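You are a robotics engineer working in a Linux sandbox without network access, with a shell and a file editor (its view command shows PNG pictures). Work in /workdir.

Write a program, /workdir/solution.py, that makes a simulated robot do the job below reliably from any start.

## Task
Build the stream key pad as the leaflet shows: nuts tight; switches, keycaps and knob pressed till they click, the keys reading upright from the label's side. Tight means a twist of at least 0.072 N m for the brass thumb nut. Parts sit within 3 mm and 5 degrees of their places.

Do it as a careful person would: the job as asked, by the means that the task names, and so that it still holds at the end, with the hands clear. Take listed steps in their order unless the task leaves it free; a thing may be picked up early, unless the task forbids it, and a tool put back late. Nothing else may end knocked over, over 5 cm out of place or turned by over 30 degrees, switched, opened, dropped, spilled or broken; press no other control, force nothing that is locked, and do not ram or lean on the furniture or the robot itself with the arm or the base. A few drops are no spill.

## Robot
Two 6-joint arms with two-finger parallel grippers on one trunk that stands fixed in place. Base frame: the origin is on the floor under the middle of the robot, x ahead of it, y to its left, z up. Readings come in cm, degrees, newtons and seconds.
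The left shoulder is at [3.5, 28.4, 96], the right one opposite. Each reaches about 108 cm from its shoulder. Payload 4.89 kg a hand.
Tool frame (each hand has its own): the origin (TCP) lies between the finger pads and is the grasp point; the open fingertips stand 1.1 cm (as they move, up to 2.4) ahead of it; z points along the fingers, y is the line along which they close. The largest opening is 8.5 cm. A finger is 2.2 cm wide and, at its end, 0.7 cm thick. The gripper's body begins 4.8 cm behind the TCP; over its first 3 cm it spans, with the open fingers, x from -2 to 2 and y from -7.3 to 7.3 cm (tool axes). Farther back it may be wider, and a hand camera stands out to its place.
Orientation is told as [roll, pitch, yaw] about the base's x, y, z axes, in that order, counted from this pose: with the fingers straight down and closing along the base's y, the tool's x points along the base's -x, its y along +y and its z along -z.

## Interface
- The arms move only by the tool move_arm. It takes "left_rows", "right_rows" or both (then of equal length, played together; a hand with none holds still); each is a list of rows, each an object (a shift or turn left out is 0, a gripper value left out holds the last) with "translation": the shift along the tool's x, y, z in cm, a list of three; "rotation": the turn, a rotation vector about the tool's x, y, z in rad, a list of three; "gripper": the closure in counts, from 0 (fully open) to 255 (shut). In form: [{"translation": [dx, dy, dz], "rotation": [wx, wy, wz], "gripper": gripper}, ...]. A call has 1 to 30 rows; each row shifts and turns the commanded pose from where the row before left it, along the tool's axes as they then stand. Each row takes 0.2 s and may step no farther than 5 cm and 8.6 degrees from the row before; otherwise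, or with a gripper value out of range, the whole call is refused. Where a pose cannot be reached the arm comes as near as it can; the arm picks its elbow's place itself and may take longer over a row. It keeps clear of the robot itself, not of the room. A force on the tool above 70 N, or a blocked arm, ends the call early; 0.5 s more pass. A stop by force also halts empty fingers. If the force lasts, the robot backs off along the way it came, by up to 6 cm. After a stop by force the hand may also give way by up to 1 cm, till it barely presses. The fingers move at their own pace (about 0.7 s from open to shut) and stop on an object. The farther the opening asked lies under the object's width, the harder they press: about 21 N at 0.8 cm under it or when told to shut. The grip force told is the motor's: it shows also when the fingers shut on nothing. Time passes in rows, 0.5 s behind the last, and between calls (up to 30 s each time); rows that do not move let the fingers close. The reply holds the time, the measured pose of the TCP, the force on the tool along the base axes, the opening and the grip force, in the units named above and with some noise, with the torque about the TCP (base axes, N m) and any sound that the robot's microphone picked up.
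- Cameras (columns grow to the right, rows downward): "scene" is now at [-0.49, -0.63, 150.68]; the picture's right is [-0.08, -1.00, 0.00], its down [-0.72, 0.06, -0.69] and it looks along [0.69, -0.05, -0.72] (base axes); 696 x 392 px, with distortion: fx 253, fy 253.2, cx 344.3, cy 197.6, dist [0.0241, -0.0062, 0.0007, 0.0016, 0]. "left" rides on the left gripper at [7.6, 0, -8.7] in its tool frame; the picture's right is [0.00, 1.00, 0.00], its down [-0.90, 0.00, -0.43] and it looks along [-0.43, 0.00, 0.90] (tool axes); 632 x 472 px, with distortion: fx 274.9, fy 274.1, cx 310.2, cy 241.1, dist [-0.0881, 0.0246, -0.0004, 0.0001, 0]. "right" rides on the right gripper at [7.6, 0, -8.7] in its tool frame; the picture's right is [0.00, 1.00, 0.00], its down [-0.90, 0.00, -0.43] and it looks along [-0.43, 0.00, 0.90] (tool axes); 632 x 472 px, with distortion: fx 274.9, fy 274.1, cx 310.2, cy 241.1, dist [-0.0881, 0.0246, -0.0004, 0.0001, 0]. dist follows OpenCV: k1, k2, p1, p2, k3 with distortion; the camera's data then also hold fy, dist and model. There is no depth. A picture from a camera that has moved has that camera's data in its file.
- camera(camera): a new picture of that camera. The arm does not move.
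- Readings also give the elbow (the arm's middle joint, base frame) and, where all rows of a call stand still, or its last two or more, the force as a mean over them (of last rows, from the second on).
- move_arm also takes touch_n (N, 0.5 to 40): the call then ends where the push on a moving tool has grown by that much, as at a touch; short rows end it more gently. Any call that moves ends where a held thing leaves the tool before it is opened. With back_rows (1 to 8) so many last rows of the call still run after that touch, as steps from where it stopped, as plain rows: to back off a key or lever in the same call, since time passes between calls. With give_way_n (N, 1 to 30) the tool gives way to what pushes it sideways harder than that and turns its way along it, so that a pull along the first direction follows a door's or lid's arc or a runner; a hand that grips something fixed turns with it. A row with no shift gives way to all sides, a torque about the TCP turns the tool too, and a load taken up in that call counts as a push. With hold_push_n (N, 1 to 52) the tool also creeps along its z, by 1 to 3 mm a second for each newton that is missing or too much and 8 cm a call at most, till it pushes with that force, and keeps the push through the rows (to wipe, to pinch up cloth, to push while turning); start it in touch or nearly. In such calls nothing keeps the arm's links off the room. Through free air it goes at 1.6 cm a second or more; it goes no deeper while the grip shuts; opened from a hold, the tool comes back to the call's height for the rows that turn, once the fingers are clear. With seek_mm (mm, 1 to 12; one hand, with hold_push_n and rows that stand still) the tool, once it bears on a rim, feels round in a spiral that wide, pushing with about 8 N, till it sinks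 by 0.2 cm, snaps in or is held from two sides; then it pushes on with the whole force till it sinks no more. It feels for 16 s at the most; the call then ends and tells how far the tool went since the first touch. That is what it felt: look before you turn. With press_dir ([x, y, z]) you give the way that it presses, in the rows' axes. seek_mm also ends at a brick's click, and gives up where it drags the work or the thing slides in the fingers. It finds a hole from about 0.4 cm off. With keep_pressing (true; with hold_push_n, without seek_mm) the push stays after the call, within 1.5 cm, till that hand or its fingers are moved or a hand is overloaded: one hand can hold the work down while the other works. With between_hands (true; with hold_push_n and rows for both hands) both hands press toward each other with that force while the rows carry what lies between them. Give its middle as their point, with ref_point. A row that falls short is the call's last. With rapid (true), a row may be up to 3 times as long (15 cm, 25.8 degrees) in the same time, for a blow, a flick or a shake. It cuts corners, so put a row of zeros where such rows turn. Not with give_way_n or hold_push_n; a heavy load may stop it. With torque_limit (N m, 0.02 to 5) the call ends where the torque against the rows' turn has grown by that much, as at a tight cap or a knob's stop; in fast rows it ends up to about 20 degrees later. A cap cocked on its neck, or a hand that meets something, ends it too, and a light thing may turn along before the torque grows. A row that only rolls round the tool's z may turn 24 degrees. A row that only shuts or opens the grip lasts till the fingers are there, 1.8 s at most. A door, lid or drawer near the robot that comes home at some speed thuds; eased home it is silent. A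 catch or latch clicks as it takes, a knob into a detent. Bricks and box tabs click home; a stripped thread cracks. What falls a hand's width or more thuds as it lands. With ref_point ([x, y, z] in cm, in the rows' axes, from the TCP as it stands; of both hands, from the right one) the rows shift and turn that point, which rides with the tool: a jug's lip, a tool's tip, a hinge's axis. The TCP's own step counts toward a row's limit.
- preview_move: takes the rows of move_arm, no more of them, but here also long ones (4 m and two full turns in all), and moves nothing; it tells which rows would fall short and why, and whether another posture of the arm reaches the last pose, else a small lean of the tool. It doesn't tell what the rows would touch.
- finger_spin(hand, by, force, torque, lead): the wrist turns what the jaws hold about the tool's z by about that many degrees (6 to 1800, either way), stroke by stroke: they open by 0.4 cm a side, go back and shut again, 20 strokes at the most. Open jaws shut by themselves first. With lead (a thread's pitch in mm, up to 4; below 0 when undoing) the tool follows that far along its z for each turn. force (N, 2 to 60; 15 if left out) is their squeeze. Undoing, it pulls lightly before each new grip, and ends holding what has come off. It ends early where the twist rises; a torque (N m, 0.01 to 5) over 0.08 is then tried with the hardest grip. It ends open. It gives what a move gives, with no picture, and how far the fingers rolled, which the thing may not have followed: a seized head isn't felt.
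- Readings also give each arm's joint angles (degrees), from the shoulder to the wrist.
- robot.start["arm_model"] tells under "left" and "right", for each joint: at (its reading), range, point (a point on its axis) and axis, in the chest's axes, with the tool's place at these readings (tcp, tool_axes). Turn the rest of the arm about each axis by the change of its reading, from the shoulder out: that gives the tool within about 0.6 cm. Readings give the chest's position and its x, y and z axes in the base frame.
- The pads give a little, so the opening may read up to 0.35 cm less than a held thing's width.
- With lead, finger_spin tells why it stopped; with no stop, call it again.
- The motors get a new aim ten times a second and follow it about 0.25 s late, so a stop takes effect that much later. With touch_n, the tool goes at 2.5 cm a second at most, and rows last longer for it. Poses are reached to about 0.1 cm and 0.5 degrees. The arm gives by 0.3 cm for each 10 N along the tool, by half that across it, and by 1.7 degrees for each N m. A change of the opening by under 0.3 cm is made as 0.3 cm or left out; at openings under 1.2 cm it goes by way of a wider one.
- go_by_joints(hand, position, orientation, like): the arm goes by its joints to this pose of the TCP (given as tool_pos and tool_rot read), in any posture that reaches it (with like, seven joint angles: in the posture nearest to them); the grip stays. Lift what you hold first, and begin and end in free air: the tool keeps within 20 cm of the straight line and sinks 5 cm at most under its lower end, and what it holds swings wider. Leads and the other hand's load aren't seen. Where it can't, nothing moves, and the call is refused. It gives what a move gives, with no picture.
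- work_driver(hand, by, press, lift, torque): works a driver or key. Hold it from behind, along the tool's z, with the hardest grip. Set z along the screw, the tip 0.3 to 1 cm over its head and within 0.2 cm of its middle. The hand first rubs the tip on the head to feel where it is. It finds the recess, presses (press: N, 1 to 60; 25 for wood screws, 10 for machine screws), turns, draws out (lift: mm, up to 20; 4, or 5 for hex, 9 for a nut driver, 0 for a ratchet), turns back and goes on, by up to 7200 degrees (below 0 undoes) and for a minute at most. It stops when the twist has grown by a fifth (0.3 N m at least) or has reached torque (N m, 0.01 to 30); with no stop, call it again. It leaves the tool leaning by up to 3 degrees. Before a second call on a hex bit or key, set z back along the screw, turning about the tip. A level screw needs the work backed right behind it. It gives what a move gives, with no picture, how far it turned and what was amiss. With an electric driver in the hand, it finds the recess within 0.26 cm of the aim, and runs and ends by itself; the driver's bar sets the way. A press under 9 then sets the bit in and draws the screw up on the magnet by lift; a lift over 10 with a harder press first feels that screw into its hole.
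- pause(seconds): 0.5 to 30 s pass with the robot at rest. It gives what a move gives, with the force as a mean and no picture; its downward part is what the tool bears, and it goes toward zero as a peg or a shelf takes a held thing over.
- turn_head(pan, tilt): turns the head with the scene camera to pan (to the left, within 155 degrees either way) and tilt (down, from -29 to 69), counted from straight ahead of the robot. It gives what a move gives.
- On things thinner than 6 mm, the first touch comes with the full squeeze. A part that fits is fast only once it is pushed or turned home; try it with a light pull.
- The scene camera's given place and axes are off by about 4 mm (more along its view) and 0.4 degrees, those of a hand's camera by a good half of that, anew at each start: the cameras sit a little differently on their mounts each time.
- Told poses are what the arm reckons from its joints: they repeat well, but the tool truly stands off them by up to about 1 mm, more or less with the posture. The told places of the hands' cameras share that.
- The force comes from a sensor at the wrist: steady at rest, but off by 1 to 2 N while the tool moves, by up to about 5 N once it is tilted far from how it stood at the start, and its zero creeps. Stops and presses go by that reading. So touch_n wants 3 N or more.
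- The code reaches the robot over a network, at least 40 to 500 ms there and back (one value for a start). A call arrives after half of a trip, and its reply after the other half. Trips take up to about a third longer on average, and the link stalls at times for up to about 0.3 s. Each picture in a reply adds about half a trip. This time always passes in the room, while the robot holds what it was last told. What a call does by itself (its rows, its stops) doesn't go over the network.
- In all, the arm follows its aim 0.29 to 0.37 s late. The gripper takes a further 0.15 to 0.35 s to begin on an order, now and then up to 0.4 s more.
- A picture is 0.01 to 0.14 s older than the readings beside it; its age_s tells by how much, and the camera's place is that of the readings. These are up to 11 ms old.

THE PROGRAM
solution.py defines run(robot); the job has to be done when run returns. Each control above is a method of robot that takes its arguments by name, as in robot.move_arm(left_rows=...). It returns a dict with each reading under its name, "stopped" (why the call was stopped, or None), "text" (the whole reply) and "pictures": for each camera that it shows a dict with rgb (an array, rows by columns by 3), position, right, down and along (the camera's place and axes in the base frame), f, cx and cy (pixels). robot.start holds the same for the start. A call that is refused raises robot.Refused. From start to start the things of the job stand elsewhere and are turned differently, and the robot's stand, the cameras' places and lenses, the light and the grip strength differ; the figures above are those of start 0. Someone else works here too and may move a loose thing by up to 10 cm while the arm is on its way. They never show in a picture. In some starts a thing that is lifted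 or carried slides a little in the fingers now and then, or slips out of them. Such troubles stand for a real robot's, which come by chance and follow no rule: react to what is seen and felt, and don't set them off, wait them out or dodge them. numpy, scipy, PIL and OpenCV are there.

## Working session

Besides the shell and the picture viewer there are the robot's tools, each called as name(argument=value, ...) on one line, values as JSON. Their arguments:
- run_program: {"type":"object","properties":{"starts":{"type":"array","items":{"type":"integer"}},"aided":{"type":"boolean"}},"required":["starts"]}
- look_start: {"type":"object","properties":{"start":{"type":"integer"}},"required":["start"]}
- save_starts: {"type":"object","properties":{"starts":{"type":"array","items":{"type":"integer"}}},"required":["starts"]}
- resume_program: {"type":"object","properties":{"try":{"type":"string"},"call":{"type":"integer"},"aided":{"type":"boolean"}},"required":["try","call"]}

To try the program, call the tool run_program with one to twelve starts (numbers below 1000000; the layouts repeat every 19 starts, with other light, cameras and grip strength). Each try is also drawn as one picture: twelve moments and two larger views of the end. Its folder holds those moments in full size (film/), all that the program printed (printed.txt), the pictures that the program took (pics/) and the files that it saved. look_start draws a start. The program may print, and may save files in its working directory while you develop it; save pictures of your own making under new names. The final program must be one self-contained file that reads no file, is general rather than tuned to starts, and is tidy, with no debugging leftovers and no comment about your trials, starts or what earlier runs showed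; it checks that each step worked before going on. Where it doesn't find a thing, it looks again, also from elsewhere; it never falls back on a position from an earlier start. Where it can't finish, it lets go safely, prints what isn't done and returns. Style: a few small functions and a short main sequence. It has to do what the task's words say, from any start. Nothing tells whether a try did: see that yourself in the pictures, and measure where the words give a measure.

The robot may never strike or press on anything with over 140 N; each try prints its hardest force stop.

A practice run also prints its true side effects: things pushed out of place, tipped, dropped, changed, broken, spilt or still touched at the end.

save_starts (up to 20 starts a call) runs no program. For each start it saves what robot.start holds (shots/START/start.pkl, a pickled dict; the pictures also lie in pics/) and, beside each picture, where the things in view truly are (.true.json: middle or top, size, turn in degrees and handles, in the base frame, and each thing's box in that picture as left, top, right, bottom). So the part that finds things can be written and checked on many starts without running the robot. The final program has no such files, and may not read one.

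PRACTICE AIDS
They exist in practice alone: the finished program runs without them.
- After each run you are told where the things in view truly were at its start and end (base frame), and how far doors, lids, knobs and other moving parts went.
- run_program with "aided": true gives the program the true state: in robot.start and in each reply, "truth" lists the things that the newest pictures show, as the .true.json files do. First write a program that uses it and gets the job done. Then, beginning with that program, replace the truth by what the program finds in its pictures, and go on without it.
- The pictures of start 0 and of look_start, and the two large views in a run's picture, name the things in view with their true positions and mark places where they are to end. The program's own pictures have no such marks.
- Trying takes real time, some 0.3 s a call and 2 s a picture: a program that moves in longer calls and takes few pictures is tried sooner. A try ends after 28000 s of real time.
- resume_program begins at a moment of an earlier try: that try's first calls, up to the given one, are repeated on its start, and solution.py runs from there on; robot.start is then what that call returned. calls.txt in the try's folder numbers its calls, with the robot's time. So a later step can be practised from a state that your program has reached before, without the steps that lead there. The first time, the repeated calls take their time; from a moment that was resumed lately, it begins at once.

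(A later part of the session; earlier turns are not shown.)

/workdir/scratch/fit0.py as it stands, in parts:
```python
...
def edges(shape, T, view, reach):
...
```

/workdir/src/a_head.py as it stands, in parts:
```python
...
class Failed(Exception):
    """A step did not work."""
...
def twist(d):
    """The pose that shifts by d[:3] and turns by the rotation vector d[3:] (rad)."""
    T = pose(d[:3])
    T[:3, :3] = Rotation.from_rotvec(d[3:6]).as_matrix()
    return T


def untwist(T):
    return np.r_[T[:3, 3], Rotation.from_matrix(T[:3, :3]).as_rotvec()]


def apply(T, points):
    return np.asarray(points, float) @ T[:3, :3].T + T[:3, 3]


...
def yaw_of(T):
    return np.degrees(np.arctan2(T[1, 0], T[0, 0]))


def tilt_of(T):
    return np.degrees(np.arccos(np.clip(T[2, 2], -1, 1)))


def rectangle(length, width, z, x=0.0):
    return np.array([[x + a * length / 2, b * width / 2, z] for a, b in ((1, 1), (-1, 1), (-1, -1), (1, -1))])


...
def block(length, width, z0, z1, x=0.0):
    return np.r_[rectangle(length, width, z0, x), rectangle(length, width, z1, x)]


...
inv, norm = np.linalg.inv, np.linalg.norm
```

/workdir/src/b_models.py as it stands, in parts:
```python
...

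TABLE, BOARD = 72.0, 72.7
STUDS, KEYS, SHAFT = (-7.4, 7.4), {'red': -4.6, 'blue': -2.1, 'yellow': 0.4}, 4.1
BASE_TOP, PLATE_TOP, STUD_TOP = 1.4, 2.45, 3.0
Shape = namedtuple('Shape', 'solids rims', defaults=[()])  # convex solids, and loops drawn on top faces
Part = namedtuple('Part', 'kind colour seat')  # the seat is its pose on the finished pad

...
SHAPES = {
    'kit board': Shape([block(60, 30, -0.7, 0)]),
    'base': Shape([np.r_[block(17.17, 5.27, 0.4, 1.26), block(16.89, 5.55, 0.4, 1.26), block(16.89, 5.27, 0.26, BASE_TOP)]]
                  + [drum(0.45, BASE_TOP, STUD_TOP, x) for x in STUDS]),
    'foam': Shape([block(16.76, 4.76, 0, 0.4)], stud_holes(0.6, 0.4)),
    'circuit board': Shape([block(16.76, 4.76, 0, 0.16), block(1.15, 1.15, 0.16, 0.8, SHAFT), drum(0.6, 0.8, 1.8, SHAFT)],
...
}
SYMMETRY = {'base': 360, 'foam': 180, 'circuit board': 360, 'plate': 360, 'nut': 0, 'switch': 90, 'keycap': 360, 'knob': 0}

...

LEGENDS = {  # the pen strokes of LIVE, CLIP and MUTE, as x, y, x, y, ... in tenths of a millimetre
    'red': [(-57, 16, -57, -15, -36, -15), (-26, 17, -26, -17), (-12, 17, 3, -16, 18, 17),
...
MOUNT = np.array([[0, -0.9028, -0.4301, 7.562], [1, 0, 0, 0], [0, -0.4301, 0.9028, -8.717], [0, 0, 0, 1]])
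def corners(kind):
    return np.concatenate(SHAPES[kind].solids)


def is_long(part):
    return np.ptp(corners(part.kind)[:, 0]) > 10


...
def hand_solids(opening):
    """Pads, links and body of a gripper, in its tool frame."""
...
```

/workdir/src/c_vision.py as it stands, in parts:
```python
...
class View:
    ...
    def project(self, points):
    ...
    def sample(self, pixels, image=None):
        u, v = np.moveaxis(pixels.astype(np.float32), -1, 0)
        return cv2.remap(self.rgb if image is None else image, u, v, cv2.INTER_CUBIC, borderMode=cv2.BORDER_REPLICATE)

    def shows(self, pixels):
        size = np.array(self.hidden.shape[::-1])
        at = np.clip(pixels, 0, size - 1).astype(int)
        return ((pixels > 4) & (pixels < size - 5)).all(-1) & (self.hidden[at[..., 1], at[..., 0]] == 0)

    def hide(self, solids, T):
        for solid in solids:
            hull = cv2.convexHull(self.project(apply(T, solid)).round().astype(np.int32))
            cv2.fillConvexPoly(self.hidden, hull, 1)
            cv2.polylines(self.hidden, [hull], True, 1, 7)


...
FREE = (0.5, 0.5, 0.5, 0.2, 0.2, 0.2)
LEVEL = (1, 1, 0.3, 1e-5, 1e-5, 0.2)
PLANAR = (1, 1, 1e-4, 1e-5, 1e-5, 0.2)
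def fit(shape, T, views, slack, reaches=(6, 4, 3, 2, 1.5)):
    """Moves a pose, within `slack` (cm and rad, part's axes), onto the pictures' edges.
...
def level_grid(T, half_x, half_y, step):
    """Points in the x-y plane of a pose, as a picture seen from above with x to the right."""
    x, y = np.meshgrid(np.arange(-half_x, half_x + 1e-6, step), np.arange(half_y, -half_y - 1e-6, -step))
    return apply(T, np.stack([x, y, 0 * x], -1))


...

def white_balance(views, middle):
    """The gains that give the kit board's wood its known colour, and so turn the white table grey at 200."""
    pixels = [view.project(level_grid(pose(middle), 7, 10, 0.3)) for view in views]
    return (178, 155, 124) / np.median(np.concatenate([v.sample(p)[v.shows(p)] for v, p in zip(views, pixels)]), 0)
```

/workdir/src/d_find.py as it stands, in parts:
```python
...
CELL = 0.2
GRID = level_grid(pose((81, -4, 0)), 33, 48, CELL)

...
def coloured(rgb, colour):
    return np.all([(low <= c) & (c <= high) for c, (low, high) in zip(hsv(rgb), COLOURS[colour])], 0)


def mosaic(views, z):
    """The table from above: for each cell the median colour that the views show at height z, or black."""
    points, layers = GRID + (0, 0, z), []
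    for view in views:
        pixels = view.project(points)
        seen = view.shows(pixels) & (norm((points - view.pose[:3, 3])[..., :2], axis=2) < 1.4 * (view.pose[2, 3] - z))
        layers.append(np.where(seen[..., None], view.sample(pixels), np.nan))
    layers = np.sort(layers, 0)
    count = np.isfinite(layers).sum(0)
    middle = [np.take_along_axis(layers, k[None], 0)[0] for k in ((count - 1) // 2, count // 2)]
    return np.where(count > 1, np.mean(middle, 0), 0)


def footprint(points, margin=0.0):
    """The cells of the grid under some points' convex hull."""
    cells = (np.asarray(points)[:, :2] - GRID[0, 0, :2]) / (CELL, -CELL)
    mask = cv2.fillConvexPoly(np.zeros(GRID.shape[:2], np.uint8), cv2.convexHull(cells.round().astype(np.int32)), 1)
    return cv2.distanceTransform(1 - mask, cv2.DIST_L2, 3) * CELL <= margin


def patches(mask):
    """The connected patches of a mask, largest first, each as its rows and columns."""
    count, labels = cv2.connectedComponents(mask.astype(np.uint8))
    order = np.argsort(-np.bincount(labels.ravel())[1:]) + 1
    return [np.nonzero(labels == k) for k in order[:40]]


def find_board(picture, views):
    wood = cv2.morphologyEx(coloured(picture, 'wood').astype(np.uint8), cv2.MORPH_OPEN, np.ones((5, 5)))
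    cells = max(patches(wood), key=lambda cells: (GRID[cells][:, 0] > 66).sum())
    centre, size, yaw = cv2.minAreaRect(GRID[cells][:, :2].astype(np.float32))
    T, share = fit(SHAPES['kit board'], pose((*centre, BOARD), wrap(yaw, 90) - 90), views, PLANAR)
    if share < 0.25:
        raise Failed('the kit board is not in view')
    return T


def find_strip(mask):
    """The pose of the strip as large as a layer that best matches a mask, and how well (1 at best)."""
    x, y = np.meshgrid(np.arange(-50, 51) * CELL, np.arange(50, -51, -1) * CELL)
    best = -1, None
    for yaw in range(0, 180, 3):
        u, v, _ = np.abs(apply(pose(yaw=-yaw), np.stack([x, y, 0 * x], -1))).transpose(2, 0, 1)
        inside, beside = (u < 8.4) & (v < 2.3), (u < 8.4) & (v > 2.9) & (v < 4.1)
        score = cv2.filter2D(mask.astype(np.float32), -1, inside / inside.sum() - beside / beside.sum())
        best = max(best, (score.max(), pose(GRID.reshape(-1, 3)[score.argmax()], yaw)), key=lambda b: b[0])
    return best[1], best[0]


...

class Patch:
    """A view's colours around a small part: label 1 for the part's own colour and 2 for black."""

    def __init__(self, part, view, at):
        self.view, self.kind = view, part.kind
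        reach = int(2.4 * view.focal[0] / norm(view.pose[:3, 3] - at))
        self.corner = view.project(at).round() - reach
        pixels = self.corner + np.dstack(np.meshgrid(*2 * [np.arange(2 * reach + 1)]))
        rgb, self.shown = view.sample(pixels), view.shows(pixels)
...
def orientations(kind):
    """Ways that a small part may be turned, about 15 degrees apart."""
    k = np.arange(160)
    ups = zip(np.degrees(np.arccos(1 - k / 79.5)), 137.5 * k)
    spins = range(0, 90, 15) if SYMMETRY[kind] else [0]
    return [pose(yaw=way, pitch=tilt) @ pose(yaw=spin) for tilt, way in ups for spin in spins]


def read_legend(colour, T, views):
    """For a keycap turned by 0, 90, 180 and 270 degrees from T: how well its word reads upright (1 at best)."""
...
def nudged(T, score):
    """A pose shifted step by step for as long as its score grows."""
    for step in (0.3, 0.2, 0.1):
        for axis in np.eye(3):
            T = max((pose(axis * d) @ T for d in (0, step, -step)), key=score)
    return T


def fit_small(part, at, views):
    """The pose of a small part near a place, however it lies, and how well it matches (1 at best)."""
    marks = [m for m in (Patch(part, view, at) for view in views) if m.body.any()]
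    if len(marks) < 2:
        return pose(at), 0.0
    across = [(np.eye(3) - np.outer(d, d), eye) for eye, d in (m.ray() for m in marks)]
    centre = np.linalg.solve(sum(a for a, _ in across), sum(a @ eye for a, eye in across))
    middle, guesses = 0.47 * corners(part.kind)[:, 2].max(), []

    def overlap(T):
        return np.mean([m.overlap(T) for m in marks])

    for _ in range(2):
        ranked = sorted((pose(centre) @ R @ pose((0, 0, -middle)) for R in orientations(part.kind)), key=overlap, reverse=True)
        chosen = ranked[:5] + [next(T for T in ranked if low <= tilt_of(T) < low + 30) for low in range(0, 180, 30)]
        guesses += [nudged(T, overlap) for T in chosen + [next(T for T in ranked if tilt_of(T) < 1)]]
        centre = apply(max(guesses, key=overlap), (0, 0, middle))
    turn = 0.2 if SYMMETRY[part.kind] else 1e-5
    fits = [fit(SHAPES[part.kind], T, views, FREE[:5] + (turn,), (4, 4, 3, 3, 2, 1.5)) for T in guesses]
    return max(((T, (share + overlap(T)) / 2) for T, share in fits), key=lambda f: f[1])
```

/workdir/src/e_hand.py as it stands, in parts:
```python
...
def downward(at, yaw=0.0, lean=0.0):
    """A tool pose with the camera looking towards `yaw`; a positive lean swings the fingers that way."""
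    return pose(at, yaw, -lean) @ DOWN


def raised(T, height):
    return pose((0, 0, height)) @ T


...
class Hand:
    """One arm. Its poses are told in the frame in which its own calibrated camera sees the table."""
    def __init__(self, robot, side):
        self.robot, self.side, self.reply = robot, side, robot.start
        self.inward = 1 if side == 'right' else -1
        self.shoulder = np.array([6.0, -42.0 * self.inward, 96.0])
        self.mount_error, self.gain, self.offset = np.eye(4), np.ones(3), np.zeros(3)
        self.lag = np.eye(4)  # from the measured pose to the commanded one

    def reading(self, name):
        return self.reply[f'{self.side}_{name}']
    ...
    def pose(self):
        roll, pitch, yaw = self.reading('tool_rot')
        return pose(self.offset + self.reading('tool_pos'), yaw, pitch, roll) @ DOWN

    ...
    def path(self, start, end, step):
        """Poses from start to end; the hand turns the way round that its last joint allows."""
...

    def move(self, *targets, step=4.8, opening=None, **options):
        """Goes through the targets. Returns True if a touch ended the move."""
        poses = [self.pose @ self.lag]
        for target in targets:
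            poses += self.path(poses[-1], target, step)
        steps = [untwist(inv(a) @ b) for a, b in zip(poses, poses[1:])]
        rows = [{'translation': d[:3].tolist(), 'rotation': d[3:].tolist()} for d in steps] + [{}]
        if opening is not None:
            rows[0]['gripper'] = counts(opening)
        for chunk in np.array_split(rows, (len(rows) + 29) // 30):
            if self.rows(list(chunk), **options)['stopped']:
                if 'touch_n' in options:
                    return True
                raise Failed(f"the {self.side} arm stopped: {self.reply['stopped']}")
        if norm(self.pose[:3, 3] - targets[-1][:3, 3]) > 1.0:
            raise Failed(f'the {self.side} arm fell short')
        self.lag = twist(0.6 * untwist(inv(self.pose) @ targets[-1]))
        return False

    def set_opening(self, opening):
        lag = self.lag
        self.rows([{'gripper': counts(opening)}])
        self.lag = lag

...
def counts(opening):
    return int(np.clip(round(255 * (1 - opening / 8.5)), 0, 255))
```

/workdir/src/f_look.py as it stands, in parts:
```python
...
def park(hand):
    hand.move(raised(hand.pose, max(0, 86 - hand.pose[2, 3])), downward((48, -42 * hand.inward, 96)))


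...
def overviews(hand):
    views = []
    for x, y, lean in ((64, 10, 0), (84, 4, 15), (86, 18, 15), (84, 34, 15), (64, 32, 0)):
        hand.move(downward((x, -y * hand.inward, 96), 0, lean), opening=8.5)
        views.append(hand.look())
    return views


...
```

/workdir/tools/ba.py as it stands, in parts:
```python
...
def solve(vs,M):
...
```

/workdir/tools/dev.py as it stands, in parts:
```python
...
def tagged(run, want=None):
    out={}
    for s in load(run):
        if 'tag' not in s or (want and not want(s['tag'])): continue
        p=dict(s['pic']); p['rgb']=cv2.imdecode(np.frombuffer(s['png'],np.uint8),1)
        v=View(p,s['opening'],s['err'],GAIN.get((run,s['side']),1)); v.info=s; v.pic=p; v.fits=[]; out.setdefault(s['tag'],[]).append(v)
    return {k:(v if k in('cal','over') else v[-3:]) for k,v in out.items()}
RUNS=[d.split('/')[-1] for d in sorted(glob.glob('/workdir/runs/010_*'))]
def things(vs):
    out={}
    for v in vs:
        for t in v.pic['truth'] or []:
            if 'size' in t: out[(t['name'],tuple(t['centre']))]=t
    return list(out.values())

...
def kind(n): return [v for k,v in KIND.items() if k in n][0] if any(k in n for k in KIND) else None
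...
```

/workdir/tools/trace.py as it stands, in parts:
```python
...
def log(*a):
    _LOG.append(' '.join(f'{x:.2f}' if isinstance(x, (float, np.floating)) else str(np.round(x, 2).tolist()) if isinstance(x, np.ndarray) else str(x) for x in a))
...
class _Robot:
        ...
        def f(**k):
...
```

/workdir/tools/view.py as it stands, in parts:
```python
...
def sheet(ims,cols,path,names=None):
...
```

View /workdir/scratch/a.png

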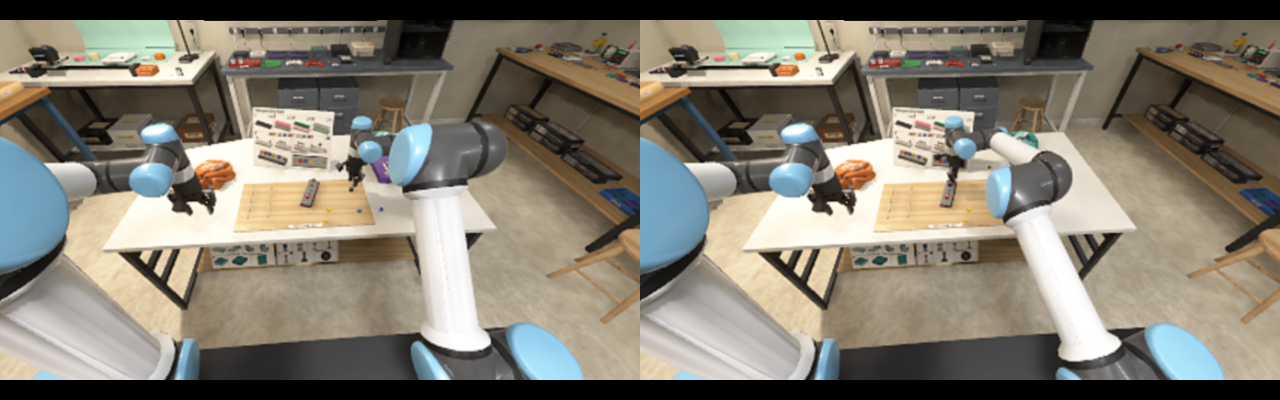

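```bash
cd /workdir && cp -r src scratch/src_v0 && python3 - <<'E'
import re
def sub(path, old, new, count=1):
    s=open(path).read()
    assert old in s, (path, old)
    open(path,'w').write(s.replace(old,new,count))

# ---- models
s=open('src/b_models.py').read()
a=s.index("SYMMETRY = "); b=s.index("LEGENDS = ")
s=s[:a]+'''SYMMETRY = {'base': 180, 'foam': 180, 'circuit board': 360, 'plate': 360, 'nut': 0, 'switch': 90, 'keycap': 360, 'knob': 0}

# width between the fingers, height of the grip's middle, how far the fingertips go past it, how far under the width they shut
Grip = namedtuple('Grip', 'width middle depth squeeze')
GRIPS = {'base': Grip(5.55, 0.9, 0.4, 1.5), 'foam': Grip(4.76, 0.2, 0.3, 0.35), 'circuit board': Grip(4.76, 0.08, 0.33, 0.8),
         'plate': Grip(4.8, 0.25, 0.25, 0.8), 'nut': Grip(1.85, 0.85, 0.6, 0.9), 'switch': Grip(1.5, 0.8, 0.2, 0.9),
         'keycap': Grip(1.72, 0.45, 0.3, 0.9), 'knob': Grip(2.14, 0.8, 0.5, 0.9)}

BASE = Part('base', 'dark', (0, 0, 0))
LAYERS = [Part('foam', 'pink', (0, 0, BASE_TOP)), Part('circuit board', 'green', (0, 0, 1.77)), Part('plate', 'grey', (0, 0, 1.95))]
NUTS = [Part('nut', 'brass', (x, 0, PLATE_TOP)) for x in STUDS]
SWITCHES = [Part('switch', colour, (x, 0, 1.96)) for colour, x in KEYS.items()]
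KEYCAPS = [Part('keycap', colour, (x, 0, 3.12)) for colour, x in KEYS.items()]
KNOB = Part('knob', 'dark', (SHAFT, 0, 2.85))

'''+s[b:]
s=s.replace("# the seat is its pose on the finished pad","# the seat is its place on the finished pad")
s=s.replace("    'base': Shape(","    'rails': Shape([block(0.8, 22, 0, 0.8, x) + (0, 1.5, 0) for x in (-16, -25)]),\n    'base': Shape(",1)
s=s.replace("TABLE, BOARD = 72.0, 72.7","TABLE, BOARD, HOVER = 72.0, 72.7, 80.3  # heights of the table, the kit board and a hand that carries something")
s+='''

def hand_points(opening):
    """Points all over a gripper and its camera, in the tool frame."""
    solids = hand_solids(opening) + [block(5, 6, -12, -7, MOUNT[0, 3])]
    return np.concatenate([s[i] + part * (s[j] - s[i]) for s in solids for i, j in [np.triu_indices(len(s), 1)]
                           for part in np.linspace(0, 1, 5)])
'''
open('src/b_models.py','w').write(s)

# ---- finding
s=open('src/d_find.py').read()
s=s.replace("GRID = level_grid(pose((81, -4, 0)), 33, 48, CELL)","GRID = level_grid(pose((81, -4, 73.1)), 33, 48, CELL)")
a=s.index("def mosaic("); b=s.index("def footprint(")
s=s[:a]+'''def mosaic(views):
    """The table from above: for each cell the median colour that the views show, or black."""
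    layers = []
    for view in views:
        pixels, ray = view.project(GRID), view.pose[:3, 3] - GRID
        seen = view.shows(pixels) & (norm(ray[..., :2], axis=2) < 1.4 * ray[..., 2])
        layers.append(np.where(seen[..., None], view.sample(pixels).clip(1), np.nan))
    layers = np.sort(layers, 0)
    count = np.isfinite(layers).sum(0)
    middle = [np.take_along_axis(layers, k[None], 0)[0] for k in ((count - 1) // 2, count // 2)]
    return np.where(count > 1, np.mean(middle, 0), 0)


'''+s[b:]
s=s.replace("for k in order[:40]]","for k in order[:60]]")
a=s.index("def find_strip("); b=s.index("class Patch")
s=s[:a]+'''def find_bystanders(picture, board):
    """The cells covered by the large things that stand around the kit board, such as the leaflet."""
    level = (40 * np.log(picture.mean(2) + 10)).astype(np.uint8)
    busy = (cv2.absdiff(level, cv2.medianBlur(level, 21)) > 3) | ~(coloured(picture, 'grey') | coloured(picture, 'wood'))
    around = ~footprint(apply(board, corners('kit board')), 2.0) & (apply(inv(board), GRID)[..., 1] > -15) & picture.any(2)
    found = patches(cv2.dilate((busy & around).astype(np.uint8), np.ones((3, 3))))
    return [cells for cells in found if len(cells[0]) * CELL ** 2 > 60]


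def find_strip(mask):
    """The pose of the strip as large as a layer that best matches a mask, and how well (1 at best)."""
    x, y = np.meshgrid(np.arange(-50, 51) * CELL, np.arange(50, -51, -1) * CELL)
    best = -1, None
    for yaw in range(0, 180, 3):
        u, v, _ = np.abs(apply(pose(yaw=-yaw), np.stack([x, y, 0 * x], -1))).transpose(2, 0, 1)
        inside, beside = (u < 8.4) & (v < 2.3), (u < 8.4) & (v > 2.9) & (v < 4.1)
        score = cv2.filter2D(mask.astype(np.float32), -1, inside / inside.sum() - 0.6 * beside / beside.sum())
        best = max(best, (score.max(), pose(GRID.reshape(-1, 3)[score.argmax()], yaw)), key=lambda b: b[0])
    return best[1], best[0]


def levelled(kind, T, share, views):
    """Takes a part as lying level where that explains the pictures about as well as a slight tilt."""
    level = fit(SHAPES[kind], pose(T[:3, 3], yaw_of(T)), views, LEVEL, (3, 2, 1.5, 1.5))
    return level if tilt_of(T) < 9 and level[1] > share - 0.1 else (T, share)


def fit_long(kind, T, views):
    """The pose of the base or a layer from a rough one that may be turned end for end, and its share on edges."""
    fits = [fit(SHAPES[kind], fit(SHAPES[kind], T @ pose(yaw=yaw), views, LEVEL, (12, 9, 6))[0], views, FREE)
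            for yaw in (0, 180)]
    return levelled(kind, *max(fits, key=lambda f: f[1]), views)


def has_label(T, view):
    """Whether the white label shows on the front of a base at T."""
    pixels = view.project(level_grid(T @ pose((0, -2.78, 0.82), roll=90), 7.5, 0.2, 0.1))
    if view.shows(pixels).mean() < 0.7:
        raise Failed("the base's side is hidden")
    grey = np.where(view.shows(pixels).all(0), view.sample(pixels).min(2).mean(0), np.nan)
    return np.nanmedian(grey[40:111]) - np.nanmedian(np.r_[grey[:25], grey[-25:]]) > 22


'''+s[b:]
a=s.index("def fit_small(")
s=s[:a]+'''def triangulate(part, at, views):
    """The middle of a small part near a place, with the patches that show it."""
    for _ in range(2):
        marks = [m for m in (Patch(part, view, at) for view in views) if m.body.any()]
        if len(marks) < 2:
            return at, []
        across = [(np.eye(3) - np.outer(d, d), eye) for eye, d in (m.ray() for m in marks)]
        centre = np.linalg.solve(sum(a for a, _ in across), sum(a @ eye for a, eye in across))
        if norm(centre - at) > 4.5:
            return at, []
        at = centre
    return at, marks


def fit_small(part, at, views):
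    """The pose of a small part near a place, however it lies, and how well it matches (1 at best)."""
    centre, marks = triangulate(part, at, views)
    if not marks:
        return pose(at), 0.0
    middle, guesses = 0.47 * corners(part.kind)[:, 2].max(), []

    def overlap(T):
        return np.mean([m.overlap(T) for m in marks])

    def score(T, share):
        legend = read_legend(part.colour, T, views).max() if part.kind == 'keycap' else 0.5
        return (share + overlap(T)) / 2 + 0.2 * (legend - 0.5)

    for _ in range(2):
        ranked = sorted((pose(centre) @ R @ pose((0, 0, -middle)) for R in orientations(part.kind)), key=overlap, reverse=True)
        chosen = ranked[:5] + [next(T for T in ranked if low <= tilt_of(T) < low + 30) for low in range(0, 180, 30)]
        guesses += [nudged(T, overlap) for T in chosen + [next(T for T in ranked if tilt_of(T) < 1)]]
        centre = apply(max(guesses, key=overlap), (0, 0, middle))
    turn = 0.2 if SYMMETRY[part.kind] else 1e-5
    fits = [fit(SHAPES[part.kind], T, views, FREE[:5] + (turn,), (4, 4, 3, 3, 2, 1.5)) for T in guesses]
    T, share = levelled(part.kind, *max(fits, key=lambda f: score(*f)), views)
    if part.kind == 'keycap':
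        T = T @ pose(yaw=90 * read_legend(part.colour, T, views).argmax())
    return T, score(T, share)


def identify(part, at, views):
    """The pose of a small part, if it is this one that lies near a place and not one of the others."""
    T, score = fit_small(part, at, views)
    rivals = (other for other in [NUTS[0], KNOB] + SWITCHES + KEYCAPS if other[:2] != part[:2])
    if score > 0.82 or score > 0.5 and all(fit_small(other, at, views)[1] < score for other in rivals):
        return T
'''
open('src/d_find.py','w').write(s)

# ---- hand
s=open('src/e_hand.py').read()
s=s.replace("""        self.lag = np.eye(4)  # from the measured pose to the commanded one
""","""        self.lag = np.eye(4)  # from the measured pose to the commanded one
        self.hold = None
""")
a=s.index("    def move(self"); b=s.index("    def set_opening")
s=s[:a]+'''    def play(self, target, step, opening, options):
        poses = [self.pose @ self.lag]
        poses += self.path(poses[0], target, step)
        steps = [untwist(inv(a) @ b) for a, b in zip(poses, poses[1:])]
        rows = [{'translation': d[:3].tolist(), 'rotation': d[3:].tolist()} for d in steps] + [{}]
        if opening is not None and not self.hold:
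            rows[0]['gripper'] = counts(opening)
        for chunk in np.array_split(rows, (len(rows) + 29) // 30):
            if self.rows(list(chunk), **options)['stopped']:
                return self.reply['stopped']

    def move(self, target, step=4.8, opening=None, **options):
        """Goes to a pose, in rows of `step` cm. Returns True if a touch ended the move."""
        for _ in range(3):
            stop = self.play(target, step, opening, options)
            miss = untwist(inv(self.pose) @ target)
            if stop and 'held thing' not in stop:
                if 'touch_n' in options:
                    return True
                raise Failed(f'the {self.side} arm stopped: {stop}')
            if not stop and norm(miss[:3]) < 0.35 and norm(miss[3:]) < 0.04:
                self.lag = twist(0.6 * miss)
                return False
        raise Failed(f'the {self.side} arm fell short')

    def rise(self, height=HOVER):
        if self.pose[2, 3] < height - 0.5:
            self.move(raised(self.pose, height - self.pose[2, 3]), step=2)

'''+s[b:]
open('src/e_hand.py','w').write(s)

sub('src/f_look.py',"""    hand.move(raised(hand.pose, max(0, 86 - hand.pose[2, 3])), downward((48, -42 * hand.inward, 96)))""",
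"""    hand.rise(86)
    hand.move(downward((48, -42 * hand.inward, 96)))""")
E
cat > src/g_bench.py <<'E'


# ---------------------------------------------------------------- what lies where

def boxes(kind, T):
    """Boxes around a part's solids, each as the map into its frame and its half sizes."""
    return [(inv(T @ pose((s.min(0) + s.max(0)) / 2)), np.ptp(s, axis=0) / 2) for s in SHAPES[kind].solids]


def box_over(cells, height):
    centre, (length, width), yaw = cv2.minAreaRect(GRID[cells][:, :2].astype(np.float32))
    return inv(pose((*centre, TABLE), yaw)), np.array([length / 2, width / 2, height])


def clearance(points, obstacles):
    """How far each point stays from the nearest box."""
    return np.min([(np.abs(apply(into, points)) - half).max(-1) for into, half in obstacles], 0)


class Bench:
    """What is known of the table: a picture from above, the kit board, the loose layers and the pad."""

    def __init__(self, robot):
        self.hands = [Hand(robot, 'left'), Hand(robot, 'right')]
        self.picture = self.board = self.pad = self.working = None
        self.bystanders, self.mounted, self.loose, self.set_aside = [], [], {}, {}

    def take(self, hand):
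        """Gives the table to one hand."""
        if self.working not in (hand, None):
            park(self.working)
        self.working = hand
        return hand

    def top(self):
        return [part for part in [BASE] + self.mounted if is_long(part)][-1]

    def seat(self, part, turn=0):
        return self.pad @ pose(part.seat, turn)

    def placed(self):
        """The parts whose poses are known."""
        return {**self.loose, **{part: self.seat(part) for part in [BASE] + self.mounted if self.pad is not None}}

    def survey(self):
        """Looks the whole table over."""
        hands = sorted(self.hands, key=lambda hand: hand is not self.working)
        views = [view for hand in hands for view in overviews(self.take(hand))]
        self.picture = mosaic(views)
        self.board = find_board(self.picture, views)
        self.bystanders = find_bystanders(self.picture, self.board)
        self.loose = {part: self.find_long(part, BOARD + 0.8, views) for part in LAYERS if part not in self.mounted}
        if self.pad is not None:
            seen, share = fit(Shape(SHAPES['base'].solids[:1]), self.pad, views, PLANAR)
            if share > 0.3 and norm(seen - self.pad) < 0.5:
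                return
        top = self.top()
        self.pad = None
        self.loose[top] = self.find_long(top, BOARD + top.seat[2], views)

    def find_long(self, part, height, views):
        mask = coloured(self.picture, part.colour).astype(float)
        if part.colour == 'grey':
            mask[~footprint(apply(self.board, corners('kit board')))] *= 0.5
        for cells in self.bystanders * (part.colour == 'dark'):
            mask[cells] = 0
        T, score = find_strip(mask)
        if score < 0.4:
            raise Failed(f'the {part.kind} is not in view')
        return fit_long(part.kind, raised(T, height - T[2, 3]), views)[0]

    def note(self, views):
        """Brings the picture up to date with views from close by."""
        for view in views:
            for part, T in self.placed().items():
                view.hide(SHAPES[part.kind].solids, T)
        fresh = mosaic(views)
        self.picture = np.where(fresh > 0, fresh, self.picture)

    def erase(self, part, T):
        self.picture[footprint(apply(T, corners(part.kind)), 1.2)] = WOOD
        self.loose.pop(part, None)

    def open_ground(self, parts):
        """The cells that neither these parts nor the bystanders cover."""
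        covers = [footprint(apply(T, corners(part.kind)), 1.0) for part, T in parts.items()]
        return ~np.any(covers + [footprint(GRID[cells]) for cells in self.bystanders] + [~self.picture.any(2)], 0)

    def clutter(self):
        """The patches of the picture where something lies whose pose is not known."""
        rim = ~footprint(apply(self.board, rectangle(57, 23, 0)))
        plain = coloured(self.picture, 'wood') | coloured(self.picture, 'grey') & rim
        ground = self.open_ground(self.placed()) & ~footprint(apply(self.board, corners('rails')), 0.5)
        return patches(cv2.morphologyEx((ground & ~plain).astype(np.uint8), cv2.MORPH_OPEN, np.ones((4, 4))))

    def obstacles(self, part=None, at=None):
        """Boxes around all that stands on the table and the board, but for one part."""
        found = boxes('rails', self.board) + [box_over(cells, 6) for cells in self.bystanders]
        for other, T in self.placed().items():
            if other != part and (part != BASE or other in self.loose):
                found += boxes(other.kind, T)
        return found + [box_over(cells, 2.3) for cells in self.clutter()
                        if at is None or norm(GRID[cells].mean(0)[:2] - at[:2]) > 1.6]

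    def ground(self):
        return boxes('kit board', self.board) + [(inv(pose((0, 0, TABLE - 50))), np.array([500, 500, 50]))]

    def places(self, part):
        """Where a small part may lie, the likeliest place first."""
        own, ranked = coloured(self.picture, part.colour), []
        on_pad = own & footprint(apply(self.pad, corners('base')), 1.0) & (part.colour != 'dark')
        for cells in self.clutter() + patches(cv2.morphologyEx(on_pad.astype(np.uint8), cv2.MORPH_OPEN, np.ones((4, 4)))):
            at, area = GRID[cells].mean(0), len(cells[0]) * CELL ** 2
            share = min(own[cells].mean(), 0.5) + 0.2 * (part.kind == 'switch') * coloured(self.picture, 'dark')[cells].mean()
            doubt = 0.02 * (area + clearance(at, self.ground()[:1])) + 0.3 * on_pad[cells].mean() + (area < 1.2) * 0.2
            if share > 0.08 and area < 12:
                ranked.append((doubt - share + 0.002 * (part.kind == 'nut') * self.picture[cells][:, 0].mean(), *at))
        return [self.set_aside.pop(part) for _ in range(part in self.set_aside)] + [np.array(r[1:]) for r in sorted(ranked)[:5]]
E
python3 - <<'E'
p='/workdir/src/c_vision.py'; s=open(p).read()
s=s.replace("return (178, 155, 124) / np.median","return WOOD / np.median")
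s=s.replace("def white_balance(","WOOD = (178, 155, 124)\n\n\ndef white_balance(")
open(p,'w').write(s)
E
cat > scratch/t24.py <<'E'
exec(open('/workdir/tools/dev.py').read())
class FR: start={}
def fake_bench(r):
    d=tagged(r,lambda t:t!='cal'); vs=d['over']; b=Bench(FR)
    g=globals(); g['overviews']=lambda h:[v for v in vs if v.info['side']==h.side]; g['park']=lambda h:None
    b.survey(); b.pad=b.loose.pop(BASE); return b,d
if __name__=='__main__' and len(sys.argv)==1:
  ims=[]
  for r in RUNS:
    t0=time.time(); b,d=fake_bench(r); th=things(d['over']); out=[]
    for p in NUTS[:1]+SWITCHES+KEYCAPS+[KNOB]:
        pl=b.places(p); s=''
        for at in pl:
            t=min(th,key=lambda t:norm(t['centre'][:2]-at[:2])); e=norm(t['centre'][:2]-at[:2])
            ok=kind(t['name'])==p.kind and (p.kind in('nut','knob') or p.colour in t['name'])
            s+=('X' if e<0.8 else 'x') if ok and e<2 else 'o' if e<2 else '?'
        out.append(f'{p.colour[0]}{p.kind[:2]}:{s}')
    print(r[-2:],*out,f'{time.time()-t0:.1f}')
    for k,vs in d.items():
        if k not in('over','leaflet'): b.note(vs)
    im=b.picture.clip(0,255).astype(np.uint8)
    for cells in b.clutter(): im[cells]=im[cells]//2+np.array([0,127,127],np.uint8)
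    for cells in b.bystanders: f=footprint(GRID[cells]); im[f]=im[f]//2+np.array([127,0,0],np.uint8)
    for s in SHAPES['rails'].solids: f=footprint(apply(b.board,s)); im[f]=im[f]//2+np.array([0,0,127],np.uint8)
    ims.append(im)
  sheet(ims,5,'scratch/a.png',[r[-2:] for r in RUNS])
E
python3 scratch/t24.py
```

```text
21 bnu:XXoo rsw:Xo bsw:Xo ysw:oXoo rke:oX bke:oX yke:oooX dkn:o 5.5
23 bnu:XXoo rsw:Xoo bsw:Xoo ysw:Xoooo rke:oX bke:oX yke:oXoo dkn:X 6.2
27 bnu:XXoo rsw:Xoo bsw:oXo ysw:Xoooo rke:oX bke:Xo yke:oXoo dkn:X 5.5
29 bnu:XXo rsw:Xoo? bsw:Xoo? ysw:Xoooo rke:oX bke:oX yke:oXoo dkn:x? 5.3
30 bnu:XXoo rsw:ooX?? bsw:Xooo? ysw:Xoooo rke:X bke:oX yke:oXoo dkn:Xo??? 5.4
31 bnu:XXoo rsw:Xoo bsw:Xoo ysw:Xoooo rke:oX bke:oX yke:oXoo dkn:X 4.9
32 bnu:XXoo rsw:Xo bsw:Xo ysw:oXoo rke:oX bke:oX yke:ooXo dkn:X 4.6
34 bnu:XXoo rsw:ooX bsw:Xooo ysw:Xoooo rke:X bke:oX yke:oXoo dkn:Xo 4.7
35 bnu:XXoo rsw:Xoo bsw:oXo ysw:Xoooo rke:oX bke:Xo yke:ooXo dkn:X 5.0
36 bnu:XXoo rsw:Xoo bsw:Xoo ysw:Xoooo rke:oX bke:oX yke:oooX dkn:X 5.1
```

View /workdir/scratch/a.png

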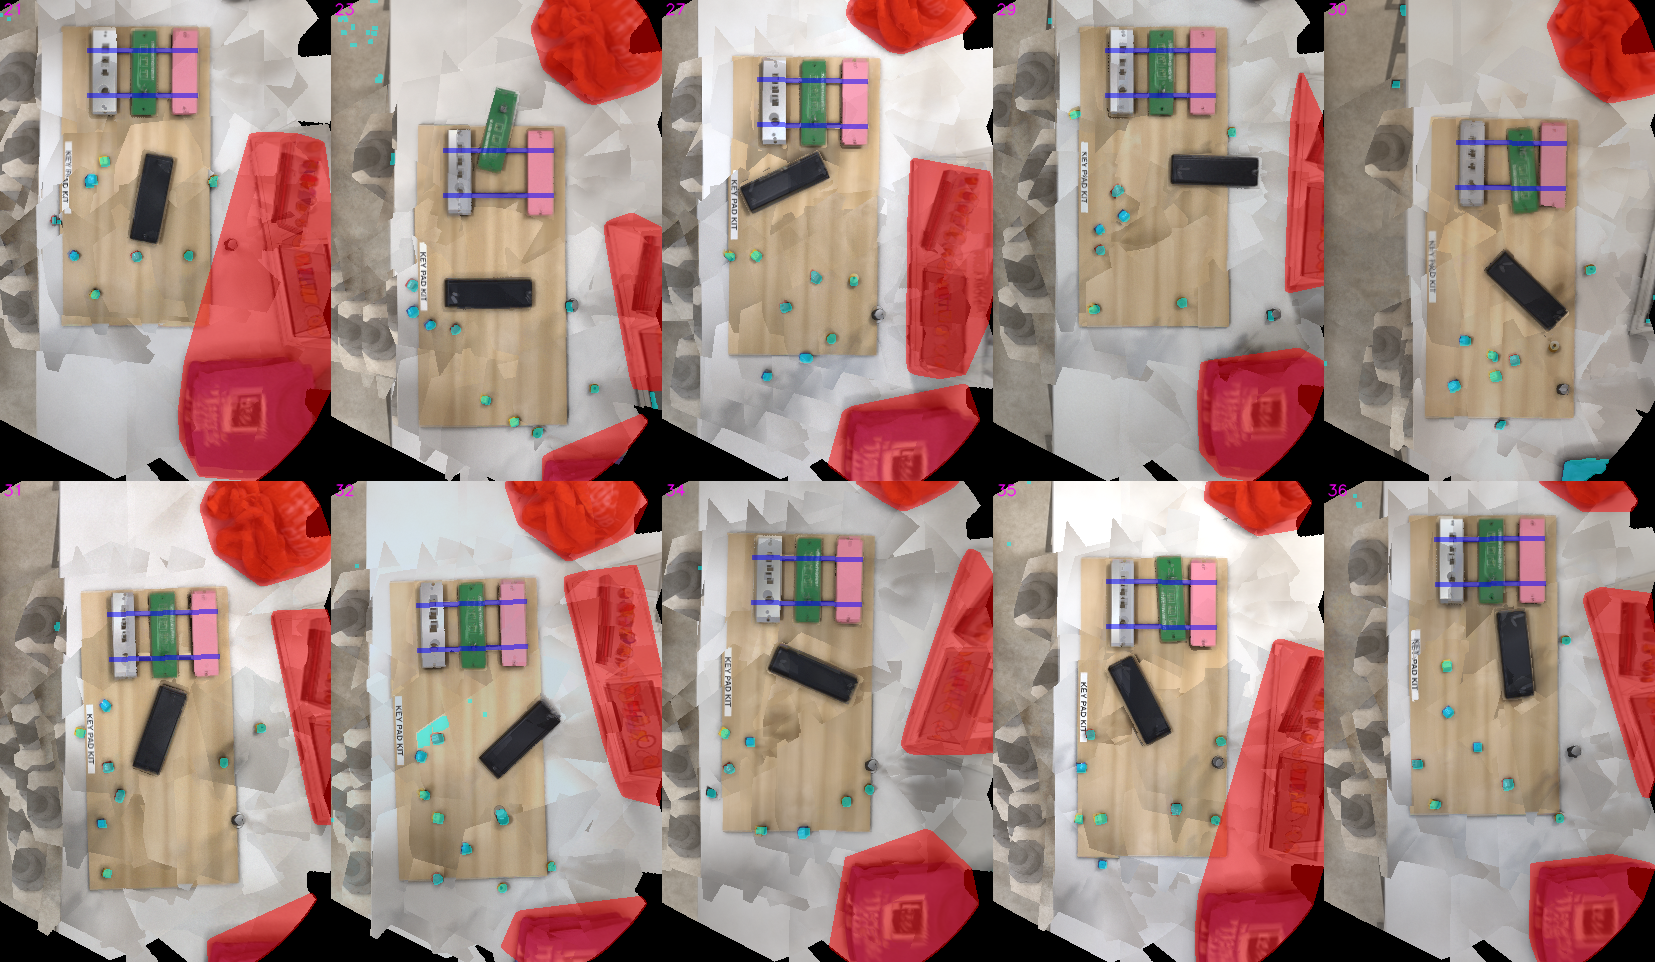

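```bash
cd /workdir && python3 - <<'E'
s=open('src/d_find.py').read()
a=s.index("def mosaic("); b=s.index("def footprint(")
s=s[:a]+'''def mosaic(views):
    """The table from above, black where unseen. A cell takes one of its darker colours, which drops the glare."""
    layers = []
    for view in views:
        pixels, ray = view.project(GRID), view.pose[:3, 3] - GRID
        seen = view.shows(pixels) & (norm(ray[..., :2], axis=2) < 1.4 * ray[..., 2])
        layers.append(np.where(seen[..., None], view.sample(pixels).clip(1), np.nan))
    count = np.isfinite(layers).sum(0)
    return np.where(count > 1, np.take_along_axis(np.sort(layers, 0), count[None] // 3, 0)[0], 0)


def opened(mask, size):
    """A mask without what is thinner than `size` cells."""
    return cv2.morphologyEx(mask.astype(np.uint8), cv2.MORPH_OPEN, np.ones((size, size))) > 0


'''+s[b:]
s=s.replace("""    wood = cv2.morphologyEx(coloured(picture, 'wood').astype(np.uint8), cv2.MORPH_OPEN, np.ones((5, 5)))
    cells = max(patches(wood), key""","""    cells = max(patches(opened(coloured(picture, 'wood'), 5)), key""")
a=s.index("def find_bystanders("); b=s.index("def find_strip(")
s=s[:a]+'''def find_bystanders(picture, board):
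    """The cells covered by the large things that stand around the kit board, such as the leaflet."""
    level = (40 * np.log(picture.mean(2) + 10)).astype(np.uint8)
    busy = (cv2.absdiff(level, cv2.medianBlur(level, 21)) > 3) | ~(coloured(picture, 'grey') | coloured(picture, 'wood'))
    around = ~footprint(apply(board, corners('kit board')), 2.0) & (apply(inv(board), GRID)[..., 1] > -15) & picture.any(2)
    large = np.zeros(busy.shape, np.uint8)
    for cells in patches(cv2.dilate((busy & around).astype(np.uint8), np.ones((3, 3)))):
        large[cells] = len(cells[0]) * CELL ** 2 > 25
    return cv2.morphologyEx(large, cv2.MORPH_CLOSE, cv2.getStructuringElement(cv2.MORPH_ELLIPSE, (31, 31))) > 0


'''+s[b:]
open('src/d_find.py','w').write(s)
E
cat > src/g_bench.py <<'E'


# ---------------------------------------------------------------- what lies where

def solid_part(kind, T):
    """An obstacle: a function that tells how far points stay from the boxes around a part's solids."""
    into, boxes = inv(T), [((s.min(0) + s.max(0)) / 2, np.ptp(s, axis=0) / 2) for s in SHAPES[kind].solids]
    return lambda points: np.min([(np.abs(apply(into, points) - middle) - half).max(-1) for middle, half in boxes], 0)


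def solid_cells(mask, top):
    """An obstacle that stands on some cells of the grid and reaches up to `top`."""
    outside, inside = (cv2.distanceTransform(m.astype(np.uint8), cv2.DIST_L2, 3) * CELL for m in (~mask, mask))

    def distance(points):
        cells = ((points[..., 1::-1] - GRID[0, 0, 1::-1]) / (-CELL, CELL)).round().astype(int).clip(0, np.array(mask.shape) - 1)
        return np.maximum((outside - inside)[cells[..., 0], cells[..., 1]], points[..., 2] - top)
    return distance


def clearance(points, obstacles):
    return np.min([distance(points) for distance in obstacles], 0)


class Bench:
    """What is known of the table: a picture from above, the kit board, the loose long parts and the pad."""

    def __init__(self, robot):
        self.hands = [Hand(robot, 'left'), Hand(robot, 'right')]
        self.picture = self.board = self.bystanders = self.pad = self.working = None
        self.mounted, self.loose, self.set_aside = [], {}, []

    def take(self, hand):
        """Gives the table to one hand."""
        if self.working not in (hand, None):
            park(self.working)
        self.working = hand
        return hand

    def top(self):
        return [part for part in [BASE] + self.mounted if is_long(part)][-1]

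    def seat(self, part, turn=0):
        return self.pad @ pose(part.seat, turn)

    def assembly(self):
        return {part: self.seat(part) for part in [BASE] + self.mounted if self.pad is not None}

    def survey(self):
        """Looks the whole table over."""
        hands = sorted(self.hands, key=lambda hand: hand is not self.working)
        views = [view for hand in hands for view in overviews(self.take(hand))]
        self.picture, self.set_aside = mosaic(views), []
        self.board = find_board(self.picture, views)
        self.bystanders = find_bystanders(self.picture, self.board)
        self.loose = {part: self.find_long(part, BOARD + 0.8, views) for part in LAYERS if part not in self.mounted}
        if self.pad is not None:
            seen, share = fit(Shape(SHAPES['base'].solids[:1]), self.pad, views, PLANAR)
            if share > 0.3 and norm(seen - self.pad) < 0.5:
                return
        top = self.top()
        self.pad = self.find_long(top, BOARD + top.seat[2], views) @ inv(pose(top.seat))

    def find_long(self, part, height, views):
        mask = coloured(self.picture, part.colour).astype(float)
        if part.colour == 'grey':
            mask[~footprint(apply(self.board, corners('kit board')))] *= 0.5
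        T, score = find_strip(mask * (1 - 0.5 * self.bystanders))
        if score < 0.4:
            raise Failed(f'the {part.kind} is not in view')
        return fit_long(part.kind, raised(T, height - T[2, 3]), views)[0]

    def erase(self, part, T):
        """Forgets a part that has been taken up."""
        self.picture[footprint(apply(T, corners(part.kind)), 1.5)] = WOOD
        self.loose.pop(part, None)

    def clutter(self):
        """The cells on which small things lie."""
        rim = ~footprint(apply(self.board, rectangle(57, 23, 0)))
        known = [footprint(apply(T, corners(part.kind)), 1.3) for part, T in {**self.assembly(), **self.loose}.items()]
        known += [footprint(apply(self.board, rail), 0.5) for rail in SHAPES['rails'].solids]
        plain = [coloured(self.picture, 'wood'), coloured(self.picture, 'grey') & rim, ~self.picture.any(2)]
        return opened(~np.any(known + plain + [self.bystanders], 0), 4)

    def obstacles(self, part=None, T=None):
        """All that stands on the table and the board, but for one part at T."""
        clutter, placed = self.clutter(), {**({} if part == BASE else self.assembly()), **self.loose}
        if T is not None:
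            clutter &= ~footprint(apply(T, corners(part.kind)), 1.3)
        return [solid_part('rails', self.board), solid_cells(self.bystanders, TABLE + 6), solid_cells(clutter, BOARD + 1.7)] + [
            solid_part(other.kind, at) for other, at in placed.items() if other != part]

    def ground(self):
        return [solid_part('kit board', self.board), lambda points: points[..., 2] - TABLE]

    def places(self, part):
        """Where a small part may lie, the likeliest place first."""
        own, dark, ranked = coloured(self.picture, part.colour), coloured(self.picture, 'dark'), []
        on_pad = opened(own & ~dark & footprint(apply(self.pad, corners('base')), 1.3), 4)
        for cells in patches(self.clutter()) + patches(on_pad):
            at, area = GRID[cells].mean(0), len(cells[0]) * CELL ** 2
            share = min(own[cells].mean(), 0.5) + 0.2 * (part.kind == 'switch') * dark[cells].mean()
            doubt = 0.02 * (area + self.ground()[0](at)) + 0.3 * on_pad[cells].mean() + 0.2 * (area < 1.2)
            if share > 0.08 and area < 14:
                ranked.append((doubt - share + 0.002 * (part.kind == 'nut') * self.picture[cells][:, 0].mean(), *at))
        return self.set_aside + [np.array(entry[1:]) for entry in sorted(ranked)[:5]]
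E
python3 - <<'E'
p='/workdir/scratch/t24.py'; s=open(p).read()
s=s.replace("b.survey(); b.pad=b.loose.pop(BASE); return","b.survey(); return")
a=s.index("    for k,vs in d.items()"); b=s.index("    ims.append(im)")
s=s[:a]+'''    im=b.picture.clip(0,255).astype(np.uint8)
    f=b.clutter(); f=f&~(cv2.erode(f.astype(np.uint8),np.ones((3,3)))>0); im[f]=(0,255,255)
    f=b.bystanders; im[f]=im[f]//2+np.array([127,0,0],np.uint8)
'''+s[b:]
open(p,'w').write(s)
E
python3 scratch/t24.py
```

```text
21 bnu:XXoo rsw:ooXo bsw:Xooo ysw:oXooo rke:XXo bke:oX yke:ooXo dkn:ox 5.3
23 bnu:XXoo rsw:Xoo?? bsw:Xoo?? ysw:Xoooo rke:oX bke:oX yke:oXoo dkn:X???? 5.5
27 bnu:XXoo rsw:Xoo bsw:oXo ysw:Xoooo rke:oX bke:Xo yke:oXoo dkn:X 5.4
29 bnu:XXo rsw:Xoo?? bsw:Xoo?? ysw:oXooo rke:oX bke:oX yke:ooXo dkn:X???? 4.8
30 bnu:XXoo rsw:oXo? bsw:Xooo? ysw:Xoooo rke:Xo bke:oX yke:oXoo dkn:Xo?oo 4.9
31 bnu:XoXo rsw:Xoo?? bsw:Xoo?? ysw:Xoooo rke:oX bke:oX yke:oXoo dkn:X??? 4.8
32 bnu:XXoo rsw:Xoo bsw:Xoo ysw:Xoooo rke:oX bke:oX yke:ooXo dkn:Xo 5.0
34 bnu:XXoo rsw:oXo bsw:Xooo ysw:Xoooo rke:X bke:oX yke:ooXo dkn:Xo 4.9
35 bnu:XXoo rsw:Xoo?? bsw:oXo?? ysw:Xoooo rke:oX bke:Xo yke:oooX dkn:X?? 4.8
36 bnu:XXoo rsw:Xoo?? bsw:Xoo?? ysw:Xoooo rke:oX bke:oX yke:oooX dkn:X???? 3.9
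```

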